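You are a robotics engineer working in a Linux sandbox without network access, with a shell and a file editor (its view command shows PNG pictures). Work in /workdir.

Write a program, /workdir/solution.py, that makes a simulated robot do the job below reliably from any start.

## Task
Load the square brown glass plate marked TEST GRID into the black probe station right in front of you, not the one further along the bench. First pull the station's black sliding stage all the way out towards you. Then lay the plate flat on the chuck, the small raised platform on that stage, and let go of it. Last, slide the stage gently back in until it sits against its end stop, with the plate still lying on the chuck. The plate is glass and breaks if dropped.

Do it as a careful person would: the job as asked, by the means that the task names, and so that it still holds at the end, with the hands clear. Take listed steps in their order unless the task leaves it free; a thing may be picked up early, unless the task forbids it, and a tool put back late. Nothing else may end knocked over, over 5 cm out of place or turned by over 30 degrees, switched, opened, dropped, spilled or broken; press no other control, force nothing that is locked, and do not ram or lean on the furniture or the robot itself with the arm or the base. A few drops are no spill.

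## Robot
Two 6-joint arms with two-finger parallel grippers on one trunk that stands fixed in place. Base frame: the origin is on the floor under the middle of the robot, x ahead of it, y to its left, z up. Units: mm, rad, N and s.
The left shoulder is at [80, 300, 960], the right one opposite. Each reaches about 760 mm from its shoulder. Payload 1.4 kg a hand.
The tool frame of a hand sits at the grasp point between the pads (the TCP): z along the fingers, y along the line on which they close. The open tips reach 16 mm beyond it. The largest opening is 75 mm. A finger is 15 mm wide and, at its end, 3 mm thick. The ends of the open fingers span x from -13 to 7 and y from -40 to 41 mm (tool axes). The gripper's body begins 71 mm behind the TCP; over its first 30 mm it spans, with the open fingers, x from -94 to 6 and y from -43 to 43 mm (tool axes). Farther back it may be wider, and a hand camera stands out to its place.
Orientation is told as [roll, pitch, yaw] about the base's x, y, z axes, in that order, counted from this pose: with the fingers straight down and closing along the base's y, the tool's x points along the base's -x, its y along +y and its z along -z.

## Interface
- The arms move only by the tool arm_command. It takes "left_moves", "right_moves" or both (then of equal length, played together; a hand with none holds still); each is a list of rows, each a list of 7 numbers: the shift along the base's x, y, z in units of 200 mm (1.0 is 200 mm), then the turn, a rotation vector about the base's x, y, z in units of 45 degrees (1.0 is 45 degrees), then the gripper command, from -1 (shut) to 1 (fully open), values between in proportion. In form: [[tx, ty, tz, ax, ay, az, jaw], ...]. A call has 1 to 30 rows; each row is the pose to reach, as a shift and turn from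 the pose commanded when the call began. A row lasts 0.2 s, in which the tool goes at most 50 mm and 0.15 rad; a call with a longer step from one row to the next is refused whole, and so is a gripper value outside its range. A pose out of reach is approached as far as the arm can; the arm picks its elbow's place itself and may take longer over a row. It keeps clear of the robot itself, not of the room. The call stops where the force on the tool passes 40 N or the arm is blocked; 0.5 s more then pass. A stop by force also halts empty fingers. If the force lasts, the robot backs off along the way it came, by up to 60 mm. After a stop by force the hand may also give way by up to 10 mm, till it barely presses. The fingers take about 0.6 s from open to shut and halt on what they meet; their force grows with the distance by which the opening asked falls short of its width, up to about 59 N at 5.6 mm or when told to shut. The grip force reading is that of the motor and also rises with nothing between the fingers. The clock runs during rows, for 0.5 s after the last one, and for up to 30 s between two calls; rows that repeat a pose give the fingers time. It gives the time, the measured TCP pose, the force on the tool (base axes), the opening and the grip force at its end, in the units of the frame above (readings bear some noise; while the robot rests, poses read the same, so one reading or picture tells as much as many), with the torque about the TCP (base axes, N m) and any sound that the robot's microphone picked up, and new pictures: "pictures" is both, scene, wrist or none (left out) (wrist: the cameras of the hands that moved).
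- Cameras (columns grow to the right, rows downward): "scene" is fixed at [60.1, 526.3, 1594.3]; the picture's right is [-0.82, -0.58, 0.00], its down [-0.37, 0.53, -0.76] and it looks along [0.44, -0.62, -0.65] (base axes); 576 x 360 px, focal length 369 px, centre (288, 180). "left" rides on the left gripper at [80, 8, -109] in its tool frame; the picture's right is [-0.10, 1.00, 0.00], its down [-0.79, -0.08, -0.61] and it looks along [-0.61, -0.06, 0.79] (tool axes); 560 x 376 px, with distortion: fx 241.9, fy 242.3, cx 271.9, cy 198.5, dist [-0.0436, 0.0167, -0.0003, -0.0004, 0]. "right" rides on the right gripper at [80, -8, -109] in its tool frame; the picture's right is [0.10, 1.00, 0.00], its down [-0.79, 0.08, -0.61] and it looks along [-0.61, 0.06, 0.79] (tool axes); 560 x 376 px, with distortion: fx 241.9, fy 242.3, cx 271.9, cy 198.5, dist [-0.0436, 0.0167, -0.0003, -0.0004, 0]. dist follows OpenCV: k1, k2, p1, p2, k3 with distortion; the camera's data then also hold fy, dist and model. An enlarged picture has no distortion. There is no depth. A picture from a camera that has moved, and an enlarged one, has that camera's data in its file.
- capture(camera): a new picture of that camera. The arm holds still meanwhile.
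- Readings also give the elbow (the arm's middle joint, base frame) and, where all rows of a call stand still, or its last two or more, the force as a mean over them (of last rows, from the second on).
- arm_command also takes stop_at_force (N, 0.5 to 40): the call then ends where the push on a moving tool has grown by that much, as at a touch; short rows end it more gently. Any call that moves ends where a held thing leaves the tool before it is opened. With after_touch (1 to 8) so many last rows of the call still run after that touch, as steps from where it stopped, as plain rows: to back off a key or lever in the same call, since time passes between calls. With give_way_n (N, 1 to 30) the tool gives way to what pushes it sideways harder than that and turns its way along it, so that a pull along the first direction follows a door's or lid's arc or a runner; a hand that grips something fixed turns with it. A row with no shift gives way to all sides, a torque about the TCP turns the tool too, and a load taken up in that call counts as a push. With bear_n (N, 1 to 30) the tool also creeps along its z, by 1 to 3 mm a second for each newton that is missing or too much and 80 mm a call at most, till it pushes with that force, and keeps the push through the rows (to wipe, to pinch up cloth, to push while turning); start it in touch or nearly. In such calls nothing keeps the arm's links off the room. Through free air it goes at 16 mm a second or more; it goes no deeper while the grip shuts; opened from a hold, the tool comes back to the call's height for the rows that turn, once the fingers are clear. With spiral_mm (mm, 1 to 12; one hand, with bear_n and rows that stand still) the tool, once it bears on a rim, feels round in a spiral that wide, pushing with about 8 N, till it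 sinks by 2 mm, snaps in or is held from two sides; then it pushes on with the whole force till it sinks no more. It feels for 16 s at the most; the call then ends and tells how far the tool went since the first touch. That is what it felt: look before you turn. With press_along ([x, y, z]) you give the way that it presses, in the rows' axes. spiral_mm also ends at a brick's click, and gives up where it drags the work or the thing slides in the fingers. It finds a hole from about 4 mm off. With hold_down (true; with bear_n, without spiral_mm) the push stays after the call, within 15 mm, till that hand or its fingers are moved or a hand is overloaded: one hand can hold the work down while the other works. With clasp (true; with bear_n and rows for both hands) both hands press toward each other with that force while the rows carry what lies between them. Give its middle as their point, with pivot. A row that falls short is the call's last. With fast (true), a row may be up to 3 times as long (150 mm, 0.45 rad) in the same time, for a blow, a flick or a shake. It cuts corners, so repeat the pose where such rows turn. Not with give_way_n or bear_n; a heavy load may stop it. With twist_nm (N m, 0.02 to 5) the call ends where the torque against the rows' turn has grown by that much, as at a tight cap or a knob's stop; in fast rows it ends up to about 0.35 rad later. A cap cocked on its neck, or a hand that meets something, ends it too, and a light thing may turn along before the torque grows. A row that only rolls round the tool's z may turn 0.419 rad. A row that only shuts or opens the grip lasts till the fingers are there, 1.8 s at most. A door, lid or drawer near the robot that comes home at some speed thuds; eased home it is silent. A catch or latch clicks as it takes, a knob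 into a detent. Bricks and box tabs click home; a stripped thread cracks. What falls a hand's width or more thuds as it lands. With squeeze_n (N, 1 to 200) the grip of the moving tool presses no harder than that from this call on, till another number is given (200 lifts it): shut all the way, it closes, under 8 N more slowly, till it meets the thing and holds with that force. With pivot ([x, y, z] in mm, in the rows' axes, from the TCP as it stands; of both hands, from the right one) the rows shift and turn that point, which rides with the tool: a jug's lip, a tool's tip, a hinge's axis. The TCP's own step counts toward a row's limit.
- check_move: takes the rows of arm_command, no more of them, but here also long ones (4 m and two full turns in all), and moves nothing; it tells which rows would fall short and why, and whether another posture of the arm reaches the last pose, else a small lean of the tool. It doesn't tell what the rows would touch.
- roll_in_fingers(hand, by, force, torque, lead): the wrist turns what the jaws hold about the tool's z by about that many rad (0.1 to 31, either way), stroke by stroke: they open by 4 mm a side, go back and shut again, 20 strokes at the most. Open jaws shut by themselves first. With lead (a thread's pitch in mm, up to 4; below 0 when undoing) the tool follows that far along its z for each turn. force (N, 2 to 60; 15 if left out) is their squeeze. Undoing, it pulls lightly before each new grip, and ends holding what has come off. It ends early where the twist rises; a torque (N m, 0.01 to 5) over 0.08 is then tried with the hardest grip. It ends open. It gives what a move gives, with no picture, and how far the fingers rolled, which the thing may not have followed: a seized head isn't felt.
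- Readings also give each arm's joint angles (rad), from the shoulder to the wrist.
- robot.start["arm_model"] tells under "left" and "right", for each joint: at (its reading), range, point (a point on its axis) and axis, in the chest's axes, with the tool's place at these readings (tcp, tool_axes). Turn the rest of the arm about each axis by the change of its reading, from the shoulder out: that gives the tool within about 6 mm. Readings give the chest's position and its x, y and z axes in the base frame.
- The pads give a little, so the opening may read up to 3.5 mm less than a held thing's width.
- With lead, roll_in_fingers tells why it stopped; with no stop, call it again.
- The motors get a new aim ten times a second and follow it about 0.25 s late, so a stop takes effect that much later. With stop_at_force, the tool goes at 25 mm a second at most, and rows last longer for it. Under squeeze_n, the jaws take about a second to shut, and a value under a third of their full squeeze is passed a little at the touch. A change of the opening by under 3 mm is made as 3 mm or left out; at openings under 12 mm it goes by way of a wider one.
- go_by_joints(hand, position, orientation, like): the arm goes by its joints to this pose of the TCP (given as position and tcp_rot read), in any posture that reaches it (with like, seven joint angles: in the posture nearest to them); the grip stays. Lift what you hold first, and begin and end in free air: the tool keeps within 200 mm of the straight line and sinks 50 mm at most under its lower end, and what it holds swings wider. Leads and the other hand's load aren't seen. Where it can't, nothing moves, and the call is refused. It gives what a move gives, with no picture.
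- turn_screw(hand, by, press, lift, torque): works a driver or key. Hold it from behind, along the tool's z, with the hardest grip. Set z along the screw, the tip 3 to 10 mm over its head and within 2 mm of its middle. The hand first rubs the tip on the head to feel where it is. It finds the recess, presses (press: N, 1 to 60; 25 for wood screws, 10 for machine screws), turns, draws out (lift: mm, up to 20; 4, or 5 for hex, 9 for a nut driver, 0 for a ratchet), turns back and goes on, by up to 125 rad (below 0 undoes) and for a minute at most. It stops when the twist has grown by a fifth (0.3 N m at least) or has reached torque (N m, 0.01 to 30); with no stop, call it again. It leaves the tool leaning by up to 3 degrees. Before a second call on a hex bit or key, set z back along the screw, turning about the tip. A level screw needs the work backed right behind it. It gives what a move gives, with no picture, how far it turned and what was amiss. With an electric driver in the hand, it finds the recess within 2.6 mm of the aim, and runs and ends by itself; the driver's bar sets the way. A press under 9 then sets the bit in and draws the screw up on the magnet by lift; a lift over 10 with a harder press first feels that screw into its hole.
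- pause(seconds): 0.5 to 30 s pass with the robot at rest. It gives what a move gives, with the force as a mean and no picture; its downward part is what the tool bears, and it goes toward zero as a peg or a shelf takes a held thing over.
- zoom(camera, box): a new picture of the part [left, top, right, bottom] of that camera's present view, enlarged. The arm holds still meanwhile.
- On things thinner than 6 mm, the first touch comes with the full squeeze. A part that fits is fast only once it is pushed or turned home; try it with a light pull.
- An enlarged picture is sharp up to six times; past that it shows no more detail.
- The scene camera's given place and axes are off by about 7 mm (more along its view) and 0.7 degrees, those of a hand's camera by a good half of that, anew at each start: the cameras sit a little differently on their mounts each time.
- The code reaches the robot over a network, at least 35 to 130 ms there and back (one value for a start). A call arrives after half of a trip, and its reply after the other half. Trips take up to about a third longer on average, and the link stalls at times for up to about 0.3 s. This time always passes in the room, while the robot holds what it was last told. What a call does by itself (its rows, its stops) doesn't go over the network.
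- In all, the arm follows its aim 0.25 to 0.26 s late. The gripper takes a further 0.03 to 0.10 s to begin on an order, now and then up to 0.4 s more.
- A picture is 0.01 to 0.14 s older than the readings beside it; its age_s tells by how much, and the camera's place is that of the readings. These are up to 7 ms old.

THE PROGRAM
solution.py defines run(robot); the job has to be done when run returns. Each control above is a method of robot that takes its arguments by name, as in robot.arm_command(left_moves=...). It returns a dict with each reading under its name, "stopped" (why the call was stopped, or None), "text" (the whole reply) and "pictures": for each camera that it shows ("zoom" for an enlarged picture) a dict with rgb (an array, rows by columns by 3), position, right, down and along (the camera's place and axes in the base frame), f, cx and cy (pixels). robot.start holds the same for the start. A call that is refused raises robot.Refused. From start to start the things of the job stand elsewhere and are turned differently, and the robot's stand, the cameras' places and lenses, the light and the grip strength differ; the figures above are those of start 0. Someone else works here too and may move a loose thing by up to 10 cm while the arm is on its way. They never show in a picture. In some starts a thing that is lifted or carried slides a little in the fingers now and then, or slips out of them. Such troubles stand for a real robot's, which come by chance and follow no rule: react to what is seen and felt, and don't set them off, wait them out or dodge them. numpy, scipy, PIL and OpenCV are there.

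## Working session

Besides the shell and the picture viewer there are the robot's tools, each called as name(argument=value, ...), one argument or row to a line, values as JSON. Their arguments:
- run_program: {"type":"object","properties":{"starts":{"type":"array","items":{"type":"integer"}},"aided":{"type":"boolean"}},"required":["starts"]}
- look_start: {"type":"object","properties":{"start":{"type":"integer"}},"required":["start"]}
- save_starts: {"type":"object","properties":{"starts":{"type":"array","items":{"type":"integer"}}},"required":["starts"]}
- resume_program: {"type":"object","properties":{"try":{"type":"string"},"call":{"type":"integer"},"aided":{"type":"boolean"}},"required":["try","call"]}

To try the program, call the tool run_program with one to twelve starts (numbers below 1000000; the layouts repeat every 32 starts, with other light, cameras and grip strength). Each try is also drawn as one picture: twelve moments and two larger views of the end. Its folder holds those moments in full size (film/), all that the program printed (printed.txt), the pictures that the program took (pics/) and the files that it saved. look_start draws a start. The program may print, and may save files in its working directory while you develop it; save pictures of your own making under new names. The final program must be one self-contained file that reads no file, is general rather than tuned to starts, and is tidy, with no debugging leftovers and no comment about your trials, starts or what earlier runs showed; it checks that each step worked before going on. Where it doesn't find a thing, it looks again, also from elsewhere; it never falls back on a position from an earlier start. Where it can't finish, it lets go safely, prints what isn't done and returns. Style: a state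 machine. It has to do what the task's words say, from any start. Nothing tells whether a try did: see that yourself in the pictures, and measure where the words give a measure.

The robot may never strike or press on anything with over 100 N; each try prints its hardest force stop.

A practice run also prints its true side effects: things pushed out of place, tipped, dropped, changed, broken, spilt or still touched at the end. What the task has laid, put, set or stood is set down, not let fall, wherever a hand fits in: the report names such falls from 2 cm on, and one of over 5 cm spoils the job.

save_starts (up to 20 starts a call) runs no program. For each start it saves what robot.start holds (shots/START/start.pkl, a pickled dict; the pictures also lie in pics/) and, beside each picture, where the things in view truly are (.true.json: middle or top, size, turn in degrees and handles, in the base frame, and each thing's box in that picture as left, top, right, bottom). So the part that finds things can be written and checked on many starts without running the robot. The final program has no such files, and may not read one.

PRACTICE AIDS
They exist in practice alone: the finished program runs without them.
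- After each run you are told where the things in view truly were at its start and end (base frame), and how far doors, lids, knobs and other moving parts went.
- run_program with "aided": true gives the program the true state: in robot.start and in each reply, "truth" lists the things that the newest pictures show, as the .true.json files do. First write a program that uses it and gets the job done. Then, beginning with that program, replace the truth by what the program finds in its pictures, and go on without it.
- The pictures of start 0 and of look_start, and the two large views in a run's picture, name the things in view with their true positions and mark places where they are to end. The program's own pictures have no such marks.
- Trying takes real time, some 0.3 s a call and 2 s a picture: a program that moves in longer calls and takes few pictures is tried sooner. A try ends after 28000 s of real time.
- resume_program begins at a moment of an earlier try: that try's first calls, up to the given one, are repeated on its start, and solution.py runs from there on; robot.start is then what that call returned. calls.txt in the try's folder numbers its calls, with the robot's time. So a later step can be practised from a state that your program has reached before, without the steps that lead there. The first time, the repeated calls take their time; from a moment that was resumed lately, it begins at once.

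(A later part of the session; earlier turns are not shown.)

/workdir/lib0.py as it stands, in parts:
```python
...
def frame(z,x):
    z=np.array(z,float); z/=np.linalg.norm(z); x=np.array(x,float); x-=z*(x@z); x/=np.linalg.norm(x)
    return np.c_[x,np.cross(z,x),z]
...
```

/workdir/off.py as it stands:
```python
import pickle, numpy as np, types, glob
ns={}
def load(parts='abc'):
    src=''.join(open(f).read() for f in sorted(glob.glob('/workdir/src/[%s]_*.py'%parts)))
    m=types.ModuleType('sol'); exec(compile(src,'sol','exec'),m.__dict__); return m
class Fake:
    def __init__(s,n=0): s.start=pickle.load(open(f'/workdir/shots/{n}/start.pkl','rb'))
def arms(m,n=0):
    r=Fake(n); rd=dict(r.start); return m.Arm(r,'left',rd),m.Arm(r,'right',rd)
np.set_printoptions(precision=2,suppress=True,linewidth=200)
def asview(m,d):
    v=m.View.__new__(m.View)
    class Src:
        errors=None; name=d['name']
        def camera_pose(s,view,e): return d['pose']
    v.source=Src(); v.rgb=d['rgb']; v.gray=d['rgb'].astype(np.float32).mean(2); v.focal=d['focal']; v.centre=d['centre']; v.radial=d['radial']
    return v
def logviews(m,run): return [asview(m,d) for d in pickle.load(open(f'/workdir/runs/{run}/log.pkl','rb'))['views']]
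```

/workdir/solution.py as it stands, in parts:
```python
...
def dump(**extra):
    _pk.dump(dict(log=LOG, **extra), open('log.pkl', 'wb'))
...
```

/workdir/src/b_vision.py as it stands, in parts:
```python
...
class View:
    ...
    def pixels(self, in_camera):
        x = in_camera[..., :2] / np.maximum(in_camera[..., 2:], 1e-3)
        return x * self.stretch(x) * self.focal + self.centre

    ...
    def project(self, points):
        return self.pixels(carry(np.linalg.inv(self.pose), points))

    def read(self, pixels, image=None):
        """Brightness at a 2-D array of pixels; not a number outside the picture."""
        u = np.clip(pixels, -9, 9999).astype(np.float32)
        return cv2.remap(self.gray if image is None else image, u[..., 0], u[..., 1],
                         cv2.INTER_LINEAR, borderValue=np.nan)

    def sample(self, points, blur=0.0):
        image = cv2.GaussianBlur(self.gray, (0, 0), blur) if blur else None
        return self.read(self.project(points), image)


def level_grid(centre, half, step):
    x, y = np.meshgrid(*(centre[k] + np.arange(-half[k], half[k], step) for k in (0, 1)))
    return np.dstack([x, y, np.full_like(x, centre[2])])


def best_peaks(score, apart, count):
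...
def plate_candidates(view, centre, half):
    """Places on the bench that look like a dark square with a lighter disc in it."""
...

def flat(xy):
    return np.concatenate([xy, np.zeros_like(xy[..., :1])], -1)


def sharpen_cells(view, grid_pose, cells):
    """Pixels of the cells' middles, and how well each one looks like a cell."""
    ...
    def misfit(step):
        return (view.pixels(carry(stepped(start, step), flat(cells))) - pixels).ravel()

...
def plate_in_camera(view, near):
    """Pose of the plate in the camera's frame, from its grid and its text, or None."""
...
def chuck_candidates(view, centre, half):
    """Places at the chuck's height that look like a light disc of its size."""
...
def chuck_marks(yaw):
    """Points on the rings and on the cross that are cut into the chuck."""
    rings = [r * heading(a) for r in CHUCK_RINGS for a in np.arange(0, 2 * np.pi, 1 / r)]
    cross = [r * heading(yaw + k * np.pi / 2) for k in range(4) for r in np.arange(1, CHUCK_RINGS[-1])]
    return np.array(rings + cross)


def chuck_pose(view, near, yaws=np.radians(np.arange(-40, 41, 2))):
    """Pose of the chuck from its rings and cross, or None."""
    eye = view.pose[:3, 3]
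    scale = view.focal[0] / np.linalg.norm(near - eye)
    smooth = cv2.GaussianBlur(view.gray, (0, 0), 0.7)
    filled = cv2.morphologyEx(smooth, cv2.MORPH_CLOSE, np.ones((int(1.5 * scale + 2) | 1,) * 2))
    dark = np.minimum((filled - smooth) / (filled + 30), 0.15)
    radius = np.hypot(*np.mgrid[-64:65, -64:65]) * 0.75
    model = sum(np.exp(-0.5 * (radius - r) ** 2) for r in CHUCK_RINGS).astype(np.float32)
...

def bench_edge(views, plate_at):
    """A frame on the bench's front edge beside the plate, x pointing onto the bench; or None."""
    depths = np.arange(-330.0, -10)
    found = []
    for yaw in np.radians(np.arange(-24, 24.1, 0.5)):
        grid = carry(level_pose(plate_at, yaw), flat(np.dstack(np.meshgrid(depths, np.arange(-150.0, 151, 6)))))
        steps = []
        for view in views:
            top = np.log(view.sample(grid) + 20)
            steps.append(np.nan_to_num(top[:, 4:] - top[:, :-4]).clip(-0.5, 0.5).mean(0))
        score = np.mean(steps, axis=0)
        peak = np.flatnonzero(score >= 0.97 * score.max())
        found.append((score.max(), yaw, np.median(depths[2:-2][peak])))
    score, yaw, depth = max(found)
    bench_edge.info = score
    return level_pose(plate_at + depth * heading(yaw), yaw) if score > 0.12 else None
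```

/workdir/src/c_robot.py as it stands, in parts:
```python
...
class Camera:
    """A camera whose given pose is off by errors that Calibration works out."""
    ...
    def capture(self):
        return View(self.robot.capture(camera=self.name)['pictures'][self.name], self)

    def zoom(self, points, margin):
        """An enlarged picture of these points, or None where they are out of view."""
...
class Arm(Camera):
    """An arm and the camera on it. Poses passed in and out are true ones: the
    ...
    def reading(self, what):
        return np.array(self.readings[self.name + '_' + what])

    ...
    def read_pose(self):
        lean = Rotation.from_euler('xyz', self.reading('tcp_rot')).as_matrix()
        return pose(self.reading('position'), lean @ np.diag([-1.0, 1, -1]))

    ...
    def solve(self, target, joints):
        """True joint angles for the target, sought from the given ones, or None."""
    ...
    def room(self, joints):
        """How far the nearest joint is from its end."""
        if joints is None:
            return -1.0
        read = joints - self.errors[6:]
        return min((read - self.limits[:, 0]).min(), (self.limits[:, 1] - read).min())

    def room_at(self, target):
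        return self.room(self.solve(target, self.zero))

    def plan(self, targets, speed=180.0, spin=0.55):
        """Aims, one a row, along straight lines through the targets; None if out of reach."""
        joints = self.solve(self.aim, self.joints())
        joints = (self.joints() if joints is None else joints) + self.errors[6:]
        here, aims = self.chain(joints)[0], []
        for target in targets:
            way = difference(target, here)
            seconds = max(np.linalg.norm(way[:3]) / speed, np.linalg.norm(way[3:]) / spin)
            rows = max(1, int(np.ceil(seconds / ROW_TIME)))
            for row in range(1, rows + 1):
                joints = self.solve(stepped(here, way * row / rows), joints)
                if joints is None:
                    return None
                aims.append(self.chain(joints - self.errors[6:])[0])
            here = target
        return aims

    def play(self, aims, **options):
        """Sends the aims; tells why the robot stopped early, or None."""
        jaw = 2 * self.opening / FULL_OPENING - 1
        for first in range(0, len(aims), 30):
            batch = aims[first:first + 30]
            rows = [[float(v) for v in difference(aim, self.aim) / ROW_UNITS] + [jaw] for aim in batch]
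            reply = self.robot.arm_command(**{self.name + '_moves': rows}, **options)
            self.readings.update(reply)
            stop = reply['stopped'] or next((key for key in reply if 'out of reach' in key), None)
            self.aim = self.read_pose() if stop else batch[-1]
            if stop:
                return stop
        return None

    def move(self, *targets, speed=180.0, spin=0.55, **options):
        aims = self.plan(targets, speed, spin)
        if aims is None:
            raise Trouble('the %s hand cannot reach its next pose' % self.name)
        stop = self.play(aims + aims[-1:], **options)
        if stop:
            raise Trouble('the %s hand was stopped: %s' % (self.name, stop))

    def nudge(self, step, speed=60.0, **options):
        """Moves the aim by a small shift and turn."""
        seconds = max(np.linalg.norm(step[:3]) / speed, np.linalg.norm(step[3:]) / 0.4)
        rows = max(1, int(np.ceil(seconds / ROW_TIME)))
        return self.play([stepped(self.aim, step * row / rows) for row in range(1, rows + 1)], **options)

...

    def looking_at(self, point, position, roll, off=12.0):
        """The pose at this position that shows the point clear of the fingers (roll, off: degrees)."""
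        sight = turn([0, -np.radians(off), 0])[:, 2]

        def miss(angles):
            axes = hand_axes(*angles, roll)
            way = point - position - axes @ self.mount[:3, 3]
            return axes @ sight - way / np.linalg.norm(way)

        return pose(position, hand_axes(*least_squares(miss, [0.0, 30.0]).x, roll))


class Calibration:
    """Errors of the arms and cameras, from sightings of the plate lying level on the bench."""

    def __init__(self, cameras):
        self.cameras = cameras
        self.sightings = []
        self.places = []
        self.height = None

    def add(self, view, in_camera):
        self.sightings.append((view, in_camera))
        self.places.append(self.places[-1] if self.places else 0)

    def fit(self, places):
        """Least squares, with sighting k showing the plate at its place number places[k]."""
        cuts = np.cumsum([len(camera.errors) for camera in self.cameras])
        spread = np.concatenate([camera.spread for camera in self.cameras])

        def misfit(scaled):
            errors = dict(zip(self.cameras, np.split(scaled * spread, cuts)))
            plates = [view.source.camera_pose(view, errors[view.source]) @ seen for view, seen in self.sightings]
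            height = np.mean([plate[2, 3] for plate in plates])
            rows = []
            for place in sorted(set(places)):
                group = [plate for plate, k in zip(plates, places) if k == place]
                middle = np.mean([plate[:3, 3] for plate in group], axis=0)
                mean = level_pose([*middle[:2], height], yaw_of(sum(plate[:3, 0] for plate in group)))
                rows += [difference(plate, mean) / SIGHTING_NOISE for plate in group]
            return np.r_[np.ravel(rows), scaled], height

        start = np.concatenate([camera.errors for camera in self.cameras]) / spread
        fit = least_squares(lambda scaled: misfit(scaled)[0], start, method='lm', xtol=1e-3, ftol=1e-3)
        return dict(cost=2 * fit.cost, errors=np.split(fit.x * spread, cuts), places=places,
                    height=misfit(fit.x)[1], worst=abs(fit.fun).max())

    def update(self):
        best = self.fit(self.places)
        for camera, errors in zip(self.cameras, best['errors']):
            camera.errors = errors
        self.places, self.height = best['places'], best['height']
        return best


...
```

```bash
cd /workdir; cat > src/a_geom.py <<'EOF'
"""Load the TEST GRID plate into the probe station.

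The grid printed on the plate serves as a target that shows how far each arm's
readings are off. With that known, the left hand pulls the stage out, the right
hand slides a corner of the plate over the bench's edge, and the left hand takes
the plate by that corner, lays it on the chuck and eases the stage home.

Units are mm, rad and N, except where degrees are named.
"""
from collections import Counter
from itertools import product

import cv2
import numpy as np
from scipy.optimize import least_squares, minimize
from scipy.spatial import cKDTree
from scipy.spatial.transform import Rotation
from scipy.special import erf

UP = np.array([0.0, 0.0, 1.0])

# The plate. Its frame lies in the middle of the top face, the text towards -y.
PLATE_SIDE = 127.0
PLATE_THICK = 2.0
PLATE_REACH = PLATE_SIDE / np.sqrt(2)
GRID_PITCH = 9.2
GRID_SHIFT = np.array([0.0, 3.5])
GRID_CELLS = {(i, j) for i in range(10) for j in range(10) if np.hypot(i - 4.5, j - 4.5) < 5}

# The station. Its frame lies in the middle of the chuck's top with the stage
# home, x pointing into the station.
CHUCK_RADIUS = 52.0
CHUCK_RINGS = (12.5, 27.0, 41.5)
CHUCK_HEIGHT = 205.0
STAGE_TRAVEL = 190.0
HANDLE = np.array([-99.0, 12.0, -103.0])
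STATION_BASE = ([-190, -185, -210], [250, 185, -155])
STATION_PARTS = (STATION_BASE,
                 ([-190, -155, -160], [250, 150, -95]),     # switch boxes
                 ([-226, -137, -145], [-190, 137, -110]),   # switch levers
                 ([-195, -190, -95], [250, 190, 100]))      # posts, platen and lift lever

# The robot.
FULL_OPENING = 75.0
TIP_LENGTH = 16.0
FINGERTIP = np.array([7.0, 0.0, TIP_LENGTH])
ROW_TIME = 0.2
ROW_UNITS = np.array([200.0] * 3 + [np.pi / 4] * 3)
SIGHTING_NOISE = np.array([0.7] * 3 + [0.002] * 3)

# Where to search: middle and half widths.
BENCH_AREA = (np.array([600.0, -280.0, 902.0]), (190, 290))
STATION_AREA = (np.array([785.0, 40.0]), (150, 200))

# Viewpoints in front of the bench: the TCP's place, the hand's roll in degrees,
# and how far above the thing to aim.
RIGHT_ON_BENCH = (([400, -300, 1090], 0, 0), ([400, -330, 1070], 70, 0), ([400, -400, 1040], 20, 0),
                  ([370, -280, 1010], -20, 0), ([400, -200, 1040], -70, 0))
LEFT_ON_BENCH = (([380, -30, 1080], -45, 0), ([370, -60, 1070], 10, 0), ([400, -40, 1040], 80, 0),
                 ([330, -130, 1020], 90, 0))
RIGHT_ON_GRIP = (([410, -450, 1060], -30, 30), ([440, -480, 1100], -80, 60), ([380, -430, 1030], 20, 0))
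LEFT_ON_CHUCK = (([430, 30, 1270], 90, 160), ([410, -40, 1200], 90, 60), ([410, 100, 1240], 90, 100))
RIGHT_ON_CHUCK = (([430, -100, 1320], -90, 160), ([400, -160, 1290], -90, 130), ([420, -110, 1320], 20, 200))

# How the plate is offered at the bench's edge and taken.
OFFER_DEPTH = 32.0
OFFER_SPAN = (-250.0, -215.0)
OFFER_HEADING = np.radians(-18)
GRIP_DEPTH = 29.0
PRESS_DEPTH = 20.0


class Trouble(Exception):
    """A step did not work."""


# ---------------------------------------------------------------- geometry

def pose(position, axes=np.eye(3)):
    T = np.eye(4)
    T[:3, :3], T[:3, 3] = axes, position
    return T


def carry(T, points):
    return np.asarray(points, float) @ T[:3, :3].T + T[:3, 3]


def relative(T, points):
    return carry(np.linalg.inv(T), points)


def turn(vector):
    return cv2.Rodrigues(np.asarray(vector, float))[0]


def level_pose(position, yaw):
    return pose(position, turn(UP * yaw))


def levelled(T):
    return level_pose(T[:3, 3], yaw_of(T[:3, 0]))


def yaw_of(vector):
    return np.arctan2(vector[1], vector[0])


def tilt_of(T):
    return np.arccos(min(T[2, 2], 1.0))


def heading(yaw):
    return np.array([np.cos(yaw), np.sin(yaw), 0.0])


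def flat(xy):
    return np.concatenate([xy, np.zeros_like(xy[..., :1])], -1)


def circle(middle, radius):
    return middle + [radius * heading(k * np.pi / 4) for k in range(8)]


def wrap(angle, period=2 * np.pi):
    return (angle + period / 2) % period - period / 2


def shifted(T, by):
    return pose(T[:3, 3] + by, T[:3, :3])


def backed(T, by):
    """A tool pose drawn back along its fingers."""
    return shifted(T, -by * T[:3, 2])


def difference(A, B):
    """Shift and turn, in the base's axes, that lead from pose B to pose A."""
    return np.r_[A[:3, 3] - B[:3, 3], Rotation.from_matrix(A[:3, :3] @ B[:3, :3].T).as_rotvec()]


def stepped(T, step):
    return pose(T[:3, 3] + step[:3], turn(step[3:]) @ T[:3, :3])


def hand_axes(yaw, dip, roll):
    """Tool axes from degrees: the fingers' heading, their dip below level, and a
    roll that is 0 with the camera underneath and 90 with the camera on the left."""
    lean = Rotation.from_euler('ZYX', [yaw, dip, roll], degrees=True).as_matrix()
    return lean @ np.array([[0.0, 0, 1], [0, 1, 0], [-1, 0, 0]])


def hand_outline(opening):
    """Points along the edges of the fingers and the gripper's body, in the tool's frame."""
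    points = []
    for side, (tip_x, root_x) in product((-1, 1), ((7, 6), (-13, -80))):
        root = [root_x, side * (opening / 2 + 25), -60]
        points += [np.linspace([tip_x, side * (opening / 2 + 3), TIP_LENGTH], root, 8),
                   np.linspace([root_x, side * 45, -71], [root_x * 1.2, side * 45, -101], 3)]
    return np.vstack(points)


def clearance(points, boxes):
    return min(np.linalg.norm(np.clip(points, low, high) - points, axis=1).min() for low, high in boxes)


def plate_corners(plate):
    return carry(plate, [PLATE_REACH * heading(np.pi / 4 + k * np.pi / 2) for k in range(4)])


def diagonal_near(plate, yaw):
    """The heading of the plate's diagonal that lies nearest to this one."""
    return yaw + wrap(yaw_of(plate[:3, 0]) + np.pi / 4 - yaw, np.pi / 2)


EOF
python3 - <<'EOF'
s=open('/workdir/src/b_vision.py').read()
s=s.replace('''def flat(xy):
    return np.concatenate([xy, np.zeros_like(xy[..., :1])], -1)


''','')
s=s.replace("return self.pixels(carry(np.linalg.inv(self.pose), points))","return self.pixels(relative(self.pose, points))")
a=s.index("def chuck_pose"); b=s.index("def bench_edge")
s=s[:a]+'''def chuck_pose(view, near):
    """Pose of the chuck from its rings and cross, or None."""
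    eye, to_camera = view.pose[:3, 3], np.linalg.inv(view.pose)
    scale = view.focal[0] / np.linalg.norm(near - eye)
    smooth = cv2.GaussianBlur(view.gray, (0, 0), 0.7)
    ground = cv2.medianBlur(smooth.round().astype(np.uint8), int(1.5 * scale + 3) | 1)
    lines = np.minimum(abs(smooth - ground) / (ground + np.float32(30)), 0.08)
    radius = np.hypot(*np.mgrid[-64:65, -64:65]) * 0.75
    model = sum(np.exp(-0.5 * (radius - r) ** 2) for r in CHUCK_RINGS).astype(np.float32)
    found = []
    for farther in np.arange(0.88, 1.13, 0.02):
        grid = level_grid(eye + (near - eye) * farther, (85, 85), 0.75)
        top = np.nan_to_num(view.read(view.project(grid), lines))
        (row, col, value), = best_peaks(cv2.matchTemplate(top, model, cv2.TM_CCOEFF), 1, 1)
        found.append((value, grid[row + 64, col + 64]))
    middle = max(found, key=lambda item: item[0])[1]
    lines = cv2.GaussianBlur(lines, (0, 0), 0.8)

    def strength(points):
        return np.nan_to_num(view.read(view.pixels(carry(to_camera, points))[None], lines))[0]

    yaw = max(np.radians(np.arange(-40, 41, 2)), key=lambda a: strength(middle + chuck_marks(a)).sum())
    marks, across = chuck_marks(0.0), heading(yaw_of(middle - eye) + np.pi / 2)

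    def placed(p):
        position = middle + flat(p[:2]) + (middle - eye) * p[2] / 50
        return pose(position, turn(across * p[4] / 150) @ turn(UP * (yaw + p[3] / 30)))

    simplex = np.vstack([np.zeros(5), 0.7 * np.eye(5)])
    fit = minimize(lambda p: -strength(carry(placed(p), marks)).mean(), simplex[0], method='Nelder-Mead',
                   options=dict(initial_simplex=simplex, xatol=0.01, fatol=1e-6))
    chuck = placed(fit.x)
    plain = np.median(strength(carry(chuck, 1.16 * marks @ turn(UP * 0.5))))
    shown = np.mean(strength(carry(chuck, marks)) > 1.6 * plain + 0.003)
    return levelled(chuck) if shown > 0.55 and tilt_of(chuck) < 0.03 else None


'''+s[b:]
s=s.replace("    bench_edge.info = score\n","")
s=s.replace("def bench_edge(views, plate_at):","def bench_edge(view, beyond):").replace("A frame on the bench's front edge beside the plate, x pointing onto the bench; or None.","A frame on the bench's edge in front of a point on its top, x pointing onto the bench; or None.")
s=s.replace('''        steps = []
        for view in views:
            top = np.log(view.sample(grid) + 20)
            steps.append(np.nan_to_num(top[:, 4:] - top[:, :-4]).clip(-0.5, 0.5).mean(0))
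        score = np.mean(steps, axis=0)
''','''        top = np.log(view.sample(grid) + 20)
        score = np.nan_to_num(top[:, 4:] - top[:, :-4]).clip(-0.5, 0.5).mean(0)
''').replace("plate_at","beyond")
open('/workdir/src/b_vision.py','w').write(s)

s=open('/workdir/src/c_robot.py').read()
s=s[:s.index("    def update(self):")]+'''    def add(self, view, in_camera):
        """Takes in a sighting. Where it fits badly, tries whether the plate was moved
        between two sightings or whether one of them is an odd one out."""
        self.sightings.append((view, in_camera))
        places = self.places + (self.places[-1:] or [0])
        best, count, new = self.fit(places), len(places), max(places) + 1
        if best['cost'] > 15 * count:
            moved = [places[:k] + [p + new for p in places[k:]] for k in range(1, count)]
            odd = [places[:k] + [new] + places[k + 1:] for k in range(1, count - 1)]
            other = min(map(self.fit, moved + odd), key=lambda fit: fit['cost'], default=best)
            best = other if other['cost'] < best['cost'] - 60 else best
        for camera, errors in zip(self.cameras, best['errors']):
            camera.errors = errors
        self.places, self.cost = best['places'], best['cost']

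    def count(self, camera):
        """The most sightings that this camera has of the plate in one place."""
        mine = Counter(place for (view, _), place in zip(self.sightings, self.places) if view.source is camera)
        return max(mine.values(), default=0)


'''
s=s.replace('''        self.height = None

    def add(self, view, in_camera):
        self.sightings.append((view, in_camera))
        self.places.append(self.places[-1] if self.places else 0)
''','')
s=s.replace("return np.r_[np.ravel(rows), scaled], height","return np.r_[np.ravel(rows), scaled]")
s=s.replace("least_squares(lambda scaled: misfit(scaled)[0], start,","least_squares(misfit, start,")
s=s.replace('''places=places,
                    height=misfit(fit.x)[1], worst=abs(fit.fun).max())''','places=places)')
s=s.replace('''    def room_at(self, target):
        return self.room(self.solve(target, self.zero))
''','''    def room_at(self, target):
        return self.room(self.solve(target, self.zero))

    def reaches(self, *targets):
        return all(self.room_at(target) > 0.05 for target in targets)
''')
a=s.index("    def nudge"); b=s.index("    def looking_at")
s=s[:a]+'''    def nudge(self, shift, spin=np.zeros(3), speed=60.0):
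        """Moves the aim by a shift and a turn, so that what friction has taken up stays taken up."""
        seconds = max(np.linalg.norm(shift) / speed, np.linalg.norm(spin) / 0.4)
        rows = max(1, int(np.ceil(seconds / ROW_TIME)))
        self.play([stepped(self.aim, np.r_[shift, spin] * row / rows) for row in range(1, rows + 1)])

    def settle(self, target, within=1.5, lean=0.008):
        """Works against the joints' friction till the tool is at the target; tells the miss."""
        for _ in range(6):
            miss = difference(target, self.pose)
            if np.linalg.norm(miss[:3]) < within and np.linalg.norm(miss[3:]) < lean:
                break
            self.nudge(miss[:3], miss[3:])
        return np.linalg.norm(difference(target, self.pose)[:3])

    def creep(self, way, step, free, most):
        """Steps along the way till the tool follows no more; tells how far it went, or None if
        it met nothing. A stall within the first `free` mm is put down to the joints' friction."""
        start, gone = self.pose[:3, 3], [0.0]
        while gone[-1] < most and len(gone) * step < most + 30:
            self.nudge(way * step, speed=10.0)
            gone.append((self.pose[:3, 3] - start) @ way)
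            if len(gone) > 2 and gone[-1] > free and gone[-1] - gone[-3] < 0.5 * step:
                return gone[-1]
        return None

    def relax(self):
        """Aims at the place where the tool is, so that it no longer pushes."""
        lag = difference(shifted(self.read_pose(), 2 * UP), self.aim)
        self.nudge(lag[:3], lag[3:], speed=30.0)

    def grip(self, opening):
        self.opening = opening
        self.play([self.aim] * 3)

'''+s[b:]
s=s.replace('''        """Sends the aims; tells why the robot stopped early, or None."""''','''        """Sends the aims as rows; raises Trouble where the robot stops early."""''')
s=s.replace('''            if stop:
                return stop
        return None
''','''            if stop:
                raise Trouble('the %s hand was stopped: %s' % (self.name, stop))
''')
s=s.replace('''        stop = self.play(aims + aims[-1:], **options)
        if stop:
            raise Trouble('the %s hand was stopped: %s' % (self.name, stop))
''','''        self.play(aims + aims[-1:])
''').replace("speed=180.0, spin=0.55, **options):","speed=180.0, spin=0.55):").replace("def play(self, aims, **options):","def play(self, aims):").replace("rows}, **options)","rows})")
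s=s.replace("def looking_at(self, point, position, roll, off=12.0):","def looking_at(self, point, position, roll):").replace("(roll, off: degrees)","(roll in degrees)").replace("turn([0, -np.radians(off), 0])","turn([0, -np.radians(14), 0])")
s=s.replace('''class Calibration:''','''    def go_look(self, point, viewpoint):
        """Moves to the viewpoint, facing the point, unless that is out of reach."""
        position, roll, above = viewpoint
        target = self.looking_at(point + above * UP, np.array(position, float), roll)
        if self.plan([target]) is None:
            return False
        self.move(target)
        return True


class Calibration:''').replace("roll))\n\n\n    def go_look","roll))\n\n    def go_look")
open('/workdir/src/c_robot.py','w').write(s)
EOF
cat > src/d_job.py <<'EOF'
# ----------------------------------------------------------------- the job

class Job:
    """A state machine: each state is a method that returns the next one."""

    def __init__(self, robot):
        readings = dict(robot.start)
        self.left, self.right = Arm(robot, 'left', readings), Arm(robot, 'right', readings)
        self.scene = Camera(robot, 'scene', [6.0] * 3 + [0.01] * 3)
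        self.calibration = Calibration([self.left, self.right, self.scene])
        self.plate = self.edge = self.station = self.chuck = self.held = None

    # Looking.

    def sight_plate(self, camera, near):
        """An enlarged picture of the place and the plate's pose in that camera, or None."""
        view = camera.zoom(circle(near, PLATE_REACH), 15)
        seen = plate_in_camera(view, near) if view else None
        return None if seen is None else (view, seen)

    def measure_plate(self, camera, near):
        sighting = self.sight_plate(camera, near)
        return sighting[0].pose @ sighting[1] if sighting else None

    def measure_chuck(self, camera, near):
        view = camera.zoom(circle(near, CHUCK_RADIUS), 20)
        return chuck_pose(view, near) if view else None

    def spot_plate(self, camera, calibrate=False):
        """Looks for the plate on the bench, first where it last lay; tells whether it is seen."""
        def places():
            if self.plate is not None:
                yield self.plate[:3, 3]
            yield from plate_candidates(camera.capture(), *BENCH_AREA)

        for near in places():
            sighting = self.sight_plate(camera, near)
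            if sighting:
                if calibrate:
                    self.calibration.add(*sighting)
                self.plate = levelled(sighting[0].pose @ sighting[1])
                return True
        return False

    def plate_place(self):
        return BENCH_AREA[0] if self.plate is None else self.plate[:3, 3]

    def find_plate_from(self, arm, viewpoints):
        if not any(arm.go_look(self.plate_place(), v) and self.spot_plate(arm) for v in viewpoints):
            raise Trouble('the plate is not to be seen on the bench')

    def measure_from(self, arm, viewpoints, measure, near):
        for viewpoint in viewpoints:
            found = measure(arm, near) if arm.go_look(near, viewpoint) else None
            if found is not None:
                return found
        raise Trouble('the %s camera does not find what should be at the chuck' % arm.name)

    # Moves that several states share.

    def park_right(self):
        self.right.move(pose([330, -520, 1080], hand_axes(-20, 55, 0)))

    def park_left(self):
        self.left.move(pose([340, 200, 1130], hand_axes(-10, 25, 90)))

    def handle_grip(self, out):
        """The left hand's pose on the handle: as steep as its reach allows, to clear the switch boxes."""
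        for slope in np.radians(np.arange(32, 17, -1)):
            axes = turn([0, slope, 0]) @ hand_axes(-12, 0, 90)
            grip = backed(self.station @ pose(HANDLE, axes), 4)
            if self.left.reaches(backed(grip, -7)):
                return shifted(grip, -out * self.station[:3, 0])
        raise Trouble('the handle is out of reach')

    def slide_stage(self, out, direction):
        """Takes the handle, `out` mm from home, and slides the stage out (-1) or in (1) to its stop."""
        left, grip, way = self.left, self.handle_grip(out), direction * self.station[:3, 0]
        remaining = out if direction > 0 else STAGE_TRAVEL - out
        left.opening = 45.0
        left.move(self.before_handle(grip))
        left.move(backed(grip, 45), speed=110)
        left.settle(backed(grip, 45), within=2.5, lean=0.015)
        left.nudge(25 * grip[:3, 2])
        left.settle(backed(grip, 20), within=2.5, lean=0.015)
        left.nudge(20 * grip[:3, 2])
        left.settle(grip, within=2, lean=0.015)
        left.grip(0.0)
        if not 5 < left.reading('finger_gap') < 16:
            raise Trouble('the fingers missed the handle')
        start = left.pose[:3, 3]
        left.nudge(way * max(remaining - 12, 0), speed=45)
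        ahead = remaining - (left.pose[:3, 3] - start) @ way
        gone = left.creep(way, 3.5, ahead - 6, ahead + 12)
        left.relax()
        left.grip(45.0)
        left.nudge(30 * (0.2 * UP - grip[:3, 2]))
        left.move(self.before_handle(pose(left.pose[:3, 3], grip[:3, :3])), speed=110)
        if gone is None:
            raise Trouble('the stage met no end stop')

    def before_handle(self, grip):
        """The pose on the line of approach that lies clear of the station."""
        depth = relative(self.station, grip[:3, 3])[0]
        return backed(grip, np.clip(depth + 340, 45, 170))

    def corner_grip(self):
        """The left hand's pose on the plate's near corner, or None while that is not on offer."""
        yaw = diagonal_near(self.plate, yaw_of(self.edge[:3, 0]) + OFFER_HEADING)
        place = self.plate[:3, 3] - (PLATE_REACH - GRIP_DEPTH + TIP_LENGTH) * heading(yaw)
        grip = pose(place, hand_axes(np.degrees(yaw), 0, 90))
        fingers_clear = relative(self.edge, carry(grip, FINGERTIP))[0] < -10
        plate_clear = clearance(relative(self.station, plate_corners(self.plate)), [STATION_BASE]) > 10
        in_reach = min(self.left.room_at(backed(grip, by)) for by in (-5, 60)) > 0.12
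        return grip if fingers_clear and plate_clear and in_reach else None

    def plan_stroke(self):
        """Poses of the right hand that take the plate towards the edge with the fingertips on top."""
        middle, ahead = self.plate[:3, 3], yaw_of(self.edge[:3, 0])
        goal = carry(self.edge, [OFFER_DEPTH, np.clip(middle[1], *OFFER_SPAN) - self.edge[1, 3], 0])
        shift = flat((goal - middle)[:2])
        spin = ahead + OFFER_HEADING - diagonal_near(self.plate, ahead + OFFER_HEADING)
        outline = hand_outline(70.0)
        for share, beyond, dip, swing in product((1, 0.6, 0.3), (10, -10, -30, -48), (52, 46), (0, 20, -20)):
            yaw = ahead - share * spin / 2 + np.radians(swing)
            axes = hand_axes(np.degrees(yaw), dip, 0)
            touch = pose(middle + beyond * heading(yaw) - axes @ FINGERTIP, axes)
            stroke = [level_pose(middle + part * shift, part * spin) @ pose(-middle) @ touch
                      for part in np.linspace(0, share, 5)]
            hand = np.vstack([carry(T, outline) for T in stroke])
            tips = FINGERTIP + np.array([[0, 36, 0], [0, -36, 0]])
            if (abs(relative(self.plate, carry(touch, tips))).max() < PLATE_SIDE / 2 - 5
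                    and min(relative(self.edge, carry(T, tips))[:, 0].min() for T in stroke) > 14
                    and clearance(relative(self.station, hand), STATION_PARTS) > 14
                    and self.right.reaches(backed(touch, -12), shifted(touch, 40 * UP), stroke[-1])):
                return stroke
        raise Trouble('the fingertips cannot get onto the plate')

    def placing_pose(self, above):
        """The left hand's pose that holds the plate level, this far above the chuck."""
        tips = carry(np.linalg.inv(self.held), [0, 0, TIP_LENGTH])[:2]
        reach = np.linalg.norm(tips)
        aside = max(CHUCK_RADIUS + 4 - reach, 0) * tips / reach
        fingers = np.linalg.inv(self.held)[:3, 2]
        yaw = yaw_of(self.station[:3, 0]) + OFFER_HEADING - yaw_of(fingers)
        plate = level_pose(self.chuck[:3, 3] + (PLATE_THICK + above) * UP, yaw) @ pose(flat(aside))
        return plate @ np.linalg.inv(self.held)

    def check_hold(self, viewpoints=()):
        """Measures how the plate sits in the left hand, from where the right hand is or from elsewhere."""
        near = carry(self.left.pose @ self.held, np.zeros(3))
        plate = self.measure_plate(self.right, near)
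        if plate is None:
            plate = self.measure_from(self.right, viewpoints, self.measure_plate, near)
        self.held = np.linalg.inv(self.left.pose) @ plate

    # States.

    def raise_hands(self):
        self.left.move(pose([330, 280, 1000], hand_axes(0, 70, 0)))
        self.right.move(pose([340, -300, 990], hand_axes(0, 80, 0)))
        return self.calibrate_right

    def calibrate_right(self):
        for viewpoint in RIGHT_ON_BENCH:
            if self.right.go_look(self.plate_place(), viewpoint):
                self.spot_plate(self.right, calibrate=True)
        if self.calibration.count(self.right) < 2:
            raise Trouble('the right camera does not find the plate')
        self.park_right()
        self.spot_plate(self.scene, calibrate=True)
        return self.calibrate_left

    def calibrate_left(self):
        self.left.move(pose([380, 50, 1080], hand_axes(-30, 40, 0)))
        for viewpoint in LEFT_ON_BENCH:
            if self.left.go_look(self.plate_place(), viewpoint):
                self.spot_plate(self.left, calibrate=True)
        if self.calibration.count(self.left) < 2:
            raise Trouble('the left camera does not find the plate')
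        return self.find_station

    def find_station(self):
        middle = np.r_[STATION_AREA[0], self.plate[2, 3] - PLATE_THICK + CHUCK_HEIGHT]
        for viewpoint in LEFT_ON_CHUCK:
            if self.left.go_look(middle, viewpoint):
                for near in chuck_candidates(self.left.capture(), middle, STATION_AREA[1]):
                    chuck = self.measure_chuck(self.left, near)
                    if chuck is not None and abs(chuck[2, 3] - middle[2]) < 15:
                        self.station = self.chuck = chuck
                        return self.pull_stage
        raise Trouble('the chuck is not to be seen')

    def pull_stage(self):
        self.slide_stage(-relative(self.station, self.chuck[:3, 3])[0], -1)
        near = carry(self.station, [-STAGE_TRAVEL, 0, 0])
        self.chuck = self.measure_from(self.left, LEFT_ON_CHUCK, self.measure_chuck, near)
        if relative(self.station, self.chuck[:3, 3])[0] > 6 - STAGE_TRAVEL:
            raise Trouble('the stage is not all the way out')
        self.park_left()
        return self.find_edge

    def find_edge(self):
        for viewpoint in RIGHT_ON_BENCH:
            if self.right.go_look(self.plate_place(), viewpoint) and self.spot_plate(self.right):
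                self.edge = bench_edge(self.right.capture(), self.plate[:3, 3] - PLATE_THICK * UP)
                if self.edge is not None:
                    return self.slide_plate
        raise Trouble('the edge of the bench is not to be seen')

    def slide_plate(self):
        right = self.right
        for _ in range(8):
            if self.corner_grip() is not None:
                return self.take_plate
            stroke, planned = self.plan_stroke(), self.plate
            right.opening = 70.0
            right.move(shifted(stroke[0], 70 * UP), shifted(stroke[0], 30 * UP))
            right.settle(shifted(stroke[0], 20 * UP), within=4, lean=0.006)
            now = self.measure_plate(right, planned[:3, 3])
            if now is None or np.linalg.norm(difference(now, planned)[:2]) < 8:
                right.move(shifted(stroke[0], -PRESS_DEPTH * UP), speed=30)
                right.move(*[shifted(T, -PRESS_DEPTH * UP) for T in stroke[1:]], speed=45, spin=0.25)
                right.relax()
                right.nudge(45 * UP)
            self.find_plate_from(right, RIGHT_ON_BENCH)
        raise Trouble('the plate does not come to lie with a corner over the edge')

    def take_plate(self):
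        left, right = self.left, self.right
        self.find_plate_from(right, RIGHT_ON_GRIP)
        seen_by_right = self.plate
        self.find_plate_from(left, LEFT_ON_BENCH[::-1])
        grip = self.corner_grip()
        if grip is None:
            raise Trouble('the corner of the plate is not on offer')
        left.opening = 44.0
        left.move(shifted(backed(grip, 60), 50 * UP), backed(grip, 50))
        left.settle(backed(grip, 45), within=3, lean=0.01)
        now = self.measure_plate(right, seen_by_right[:3, 3])
        if now is None or np.linalg.norm(difference(now, seen_by_right)[:2]) > 3:
            raise Trouble('the plate is no longer where it was')
        left.nudge(42 * grip[:3, 2])
        left.settle(shifted(grip, UP))
        left.grip(0.0)
        self.held = np.linalg.inv(left.pose) @ self.plate
        left.nudge(22 * UP, speed=30)
        self.check_hold(RIGHT_ON_GRIP)
        return self.lay_plate

    def lay_plate(self):
        left, right = self.left, self.right
        hover = self.placing_pose(14)
        waiting = shifted(hover, -185 * self.station[:3, 0])
        self.park_right()
        clear = shifted(left.pose, -45 * self.edge[:3, 0] + 15 * UP)
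        left.move(clear, pose([*clear[:2, 3], waiting[2, 3] + 10], waiting[:3, :3]), shifted(waiting, 10 * UP), speed=110, spin=0.3)
        self.chuck = self.measure_from(right, RIGHT_ON_CHUCK, self.measure_chuck, self.chuck[:3, 3])
        self.check_hold(RIGHT_ON_CHUCK)
        left.move(self.placing_pose(26), speed=80, spin=0.3)
        for above in (14, 7):
            self.check_hold(RIGHT_ON_CHUCK)
            left.settle(self.placing_pose(above))
        self.check_hold(RIGHT_ON_CHUCK)
        gap = (left.pose @ self.held)[2, 3] - PLATE_THICK - self.chuck[2, 3]
        if left.creep(-UP, 2.0, gap - 3, gap + 6) is None:
            raise Trouble('the plate does not come down on the chuck')
        self.check_hold(RIGHT_ON_CHUCK)
        left.nudge(4 * UP, speed=20)
        left.grip(10.0)
        left.grip(32.0)
        self.held = None
        left.nudge(-50 * left.pose[:3, 2], speed=40)
        left.move(backed(left.pose, 60))
        self.plate = self.measure_from(right, RIGHT_ON_CHUCK, self.measure_plate, self.chuck[:3, 3] + PLATE_THICK * UP)
        self.park_right()
        return self.push_stage

    def push_stage(self):
        self.slide_stage(STAGE_TRAVEL, 1)
        self.plate = self.measure_from(self.left, LEFT_ON_CHUCK, self.measure_plate, self.station[:3, 3] + PLATE_THICK * UP)
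        self.park_left()
        return None

    def run(self):
        state = self.raise_hands
        while state:
            state = state()


def run(robot):
    Job(robot).run()
EOF
cat > dbg.py <<'EOF'


# ---- development aids
import pickle as _pk, traceback as _tb
np.set_printoptions(precision=1, suppress=True, linewidth=200)
VIEWS = []
def note(*a):
    with open('notes.txt', 'a') as f:
        print(*a, file=f)
def _p(T):
    return None if T is None else '%s yaw %.1f tilt %s' % (T[:3, 3], np.degrees(yaw_of(T[:3, 0])), np.degrees(T[:2, 2]))
def _wrap(owner, name, after):
    f = getattr(owner, name) if not isinstance(owner, dict) else owner[name]
    def g(*a, **k):
        try:
            o = f(*a, **k)
        except Exception as e:
            note('  !', name, repr(e)[:200]); raise
        after(o, *a, **k); return o
    g.__name__ = name
    if isinstance(owner, dict): owner[name] = g
    else: setattr(owner, name, g)
def _keep(v):
    VIEWS.append(dict(rgb=v.rgb, pose=v.pose, focal=v.focal, centre=v.centre, radial=v.radial, name=v.source.name)); return len(VIEWS) - 1
def _played(o, A, aims, **k):
    d = difference(A.aim, A.read_pose())
    note('    .', A.name[0], len(aims), 't%.0f' % A.readings['time_s'], A.pose[:3, 3], 'lag', d[:3], np.degrees(d[3:]), 'F', A.reading('ft_force'), 'gap', A.reading('finger_gap'), A.reading('finger_force'), [k for k in A.readings if 'sound' in k or 'hear' in k] and {k: A.readings.pop(k) for k in list(A.readings) if 'sound' in k or 'hear' in k} or '')
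_wrap(Arm, 'play', _played)
_wrap(Camera, 'capture', lambda o, c: note('  capture', c.name, 'v%d' % _keep(o)))
_wrap(Arm, 'go_look', lambda o, A, p, v: o or note('  unreachable', A.name, v))
_wrap(Arm, 'creep', lambda o, A, *a, **k: note('  creep', o, a[1:]))
_G = globals()
_wrap(_G, 'plate_in_camera', lambda o, v, n: note('  plate', v.source.name, 'v%d' % _keep(v), _p(None if o is None else v.pose @ o), n if o is None else ''))
_wrap(_G, 'chuck_pose', lambda o, v, n: note('  chuck', v.source.name, 'v%d' % _keep(v), _p(o), n if o is None else ''))
_wrap(_G, 'bench_edge', lambda o, v, n: note('  edge', _p(o)))
_wrap(Calibration, 'add', lambda o, c, *a: note('  cal %.0f' % c.cost, c.places))
_wrap(Job, 'plan_stroke', lambda o, j: note('  stroke', o[0][:3, 3], o[-1][:3, 3], np.degrees(difference(o[-1], o[0])[5]).round(), 'dip %.0f' % np.degrees(np.arcsin(-o[0][2, 2]))))
_wrap(Job, 'check_hold', lambda o, j, *a: note('  held', j.held[:3, 3], 'normal', np.degrees(j.held[[0, 2], 2])))
_wrap(Job, 'handle_grip', lambda o, j, *a: note('  handle', o[:3, 3], 'dip %.0f' % np.degrees(np.arcsin(-o[2, 2]))))
for _n in [n for n in list(vars(Job))[list(vars(Job)).index('raise_hands'):] if not n.startswith('_') and n != 'run']:
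    _wrap(Job, _n, lambda o, j, *a, _n=_n: note('== done', _n))
def run(robot):
    job = Job(robot)
    try:
        job.run()
    finally:
        for a in (job.left, job.right, job.scene): note('errors', a.name, a.errors[:3], np.degrees(a.errors[3:]))
        _pk.dump(dict(views=VIEWS, sightings=[(v.source.name, v.joints, v.given, s) for v, s in job.calibration.sightings], start={k: v for k, v in robot.start.items()}), open('log.pkl', 'wb'))
EOF
cat > mk.sh <<'EOF'
#!/bin/sh
cd /workdir; if [ "$1" = final ]; then cat src/[abcd]_*.py > solution.py; else cat src/[abcd]_*.py dbg.py > solution.py; fi; python3 -c "import solution"
EOF
chmod +x mk.sh; ./mk.sh; sed -i "s/def load(parts='abc')/def load(parts='abcd')/" off.py
cat > t12.py <<'EOF'
from off import *
m=load()
for run,O,idx in (('008_start0',[760,40,1105.],(15,11,22,14,7,26)),('008_start4',[810,40,1105.],(15,11,22,14,7,26)),('009_start13',[570,40,1105.],(8,9,6,7))):
    V=logviews(m,run)
    for i in idx:
        T=m.chuck_pose(V[i],np.array(O)+[8,-6,0]); print(i,None if T is None else (T[:3,3],np.degrees(m.yaw_of(T[:3,0])).round(2)))
for i in (10,11,12,13):
    s=m.plate_in_camera(V[i],np.array([575,-245,904.])); print(None if s is None else (V[i].pose@s)[:3,3])
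EOF
python3 t12.py
```

```text
15 (array([ 759.29,   35.84, 1106.23]), np.float64(-0.52))
11 (array([ 759.84,   38.91, 1106.05]), np.float64(-0.44))
22 (array([ 755.08,   42.43, 1112.93]), np.float64(1.42))
14 None
7 None
26 None
15 (array([ 814.07,   37.2 , 1101.57]), np.float64(-0.5))
11 (array([ 815.23,   40.18, 1100.77]), np.float64(-0.21))
22 (array([ 813.65,   43.08, 1108.52]), np.float64(0.29))
14 None
7 None
26 None
8 (array([ 564.28,   44.36, 1105.89]), np.float64(-0.85))
9 (array([ 564.42,   38.95, 1110.72]), np.float64(-0.37))
6 None
7 None
[ 575.49 -234.98  907.14]
[ 572.63 -269.09  907.13]
[ 572.11 -267.84  906.63]
[ 572.1  -230.43  906.57]
```

run_program(
  starts=[13],
)

```text
start 13: the program crashed; ended at 181 s after 127 calls; force stops 0; side effects: none; picture: runs/010_start13/film.png
truly, at the start (base frame, mm): probe station 2 stage middle [759.0, 40.0, 1009.0], slid to 0.0 (shut 0.0, open 190.0); photomask middle [582.0, -233.0, 901.0], turned 180.0 degrees; probe station 2 chuck top [760.0, 40.0, 1105.0], turned -90.0 degrees; breakdown tester lead middle [511.0, 217.0, 918.0]; ohmmeter lead middle [532.0, 249.0, 974.0]; breakdown tester range knob middle [563.0, 350.0, 947.0], turned to 0.0 degrees (shut 0.0, open 180.0); breakdown tester run button middle [570.0, 398.0, 952.0], slid to -0.0 (shut 0.0, open 4.0); probe station 2 vacuum switch middle [557.0, 165.0, 977.0], turned to -0.0 degrees (shut 0.0, open 50.0); ohmmeter range knob middle [568.0, 350.0, 1047.0], turned to 0.0 degrees (shut 0.0, open 180.0); ohmmeter run button middle [575.0, 398.0, 1052.0], slid to -0.0 (shut 0.0, open 4.0); probe station 2 ring light switch middle [557.0, -87.0, 977.0], turned to -0.0 degrees (shut 0.0, open 50.0); breakdown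 tester middle [710.0, 410.0, 950.0], turned -90.0 degrees; ohmmeter middle [715.0, 410.0, 1050.0], turned -90.0 degrees; lab stool middle [570.0, -130.0, 333.0], turned -110.0 degrees
truly, at the end (base frame, mm): probe station 2 stage middle [569.0, 40.0, 1009.0], slid to 190.0 (shut 0.0, open 190.0); photomask middle [504.0, -213.0, 901.0], turned -154.0 degrees; probe station 2 chuck top [570.0, 40.0, 1105.0], turned -90.0 degrees; ohmmeter lead middle [528.0, 248.0, 980.0]; probe station 2 vacuum switch middle [557.0, 165.0, 977.0], turned to -0.0 degrees (shut 0.0, open 50.0); breakdown tester lead middle [511.0, 217.0, 918.0]; probe station 2 ring light switch middle [557.0, -87.0, 977.0], turned to -0.0 degrees (shut 0.0, open 50.0); ohmmeter range knob middle [568.0, 350.0, 1047.0], turned to 0.0 degrees (shut 0.0, open 180.0); ohmmeter run button middle [575.0, 398.0, 1052.0], slid to -0.0 (shut 0.0, open 4.0); breakdown tester range knob middle [563.0, 350.0, 947.0], turned to 0.0 degrees (shut 0.0, open 180.0); breakdown tester run button middle [570.0, 398.0, 952.0], slid to -0.0 (shut 0.0, open 4.0); computer monitor middle [770.0, -465.0, 1133.0], turned -90.0 degrees; ohmmeter middle [715.0, 410.0, 1050.0], turned -90.0 degrees
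truly, parts that move: probe station 2 stage slides from 0 (shut) to 190 (open) mm: 0 at the start, 0 to 190 on the way, 190 at the end; breakdown tester range knob turns from 0 (shut) to 180 (open) degrees: 0 at the start, 0 to 0 on the way, 0 at the end; breakdown tester run button slides from 0 (shut) to 4 (open) mm: -0 at the start, -0 to -0 on the way, -0 at the end; probe station 2 vacuum switch turns from 0 (shut) to 50 (open) degrees: -0 at the start, -0 to -0 on the way, -0 at the end; ohmmeter range knob turns from 0 (shut) to 180 (open) degrees: 0 at the start, 0 to 0 on the way, 0 at the end; ohmmeter run button slides from 0 (shut) to 4 (open) mm: -0 at the start, -0 to -0 on the way, -0 at the end; probe station 2 ring light switch turns from 0 (shut) to 50 (open) degrees: -0 at the start, -0 to -0 on the way, -0 at the end; probe station 2 probe lift lever turns from 0 (shut) to 36 (open) degrees: 36 at the start, 36 to 36 on the way, 36 at the end
Traceback (most recent call last):
  File "solution.py", line 1038, in run
    job.run()
    ~~~~~~~^^
  File "solution.py", line 989, in run
    state = state()
  File "solution.py", line 1009, in g
    o = f(*a, **k)
  File "solution.py", line 928, in slide_plate
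    raise Trouble('the plate does not come to lie with a corner over the edge')
<run_path>.Trouble: the plate does not come to lie with a corner over the edge
```

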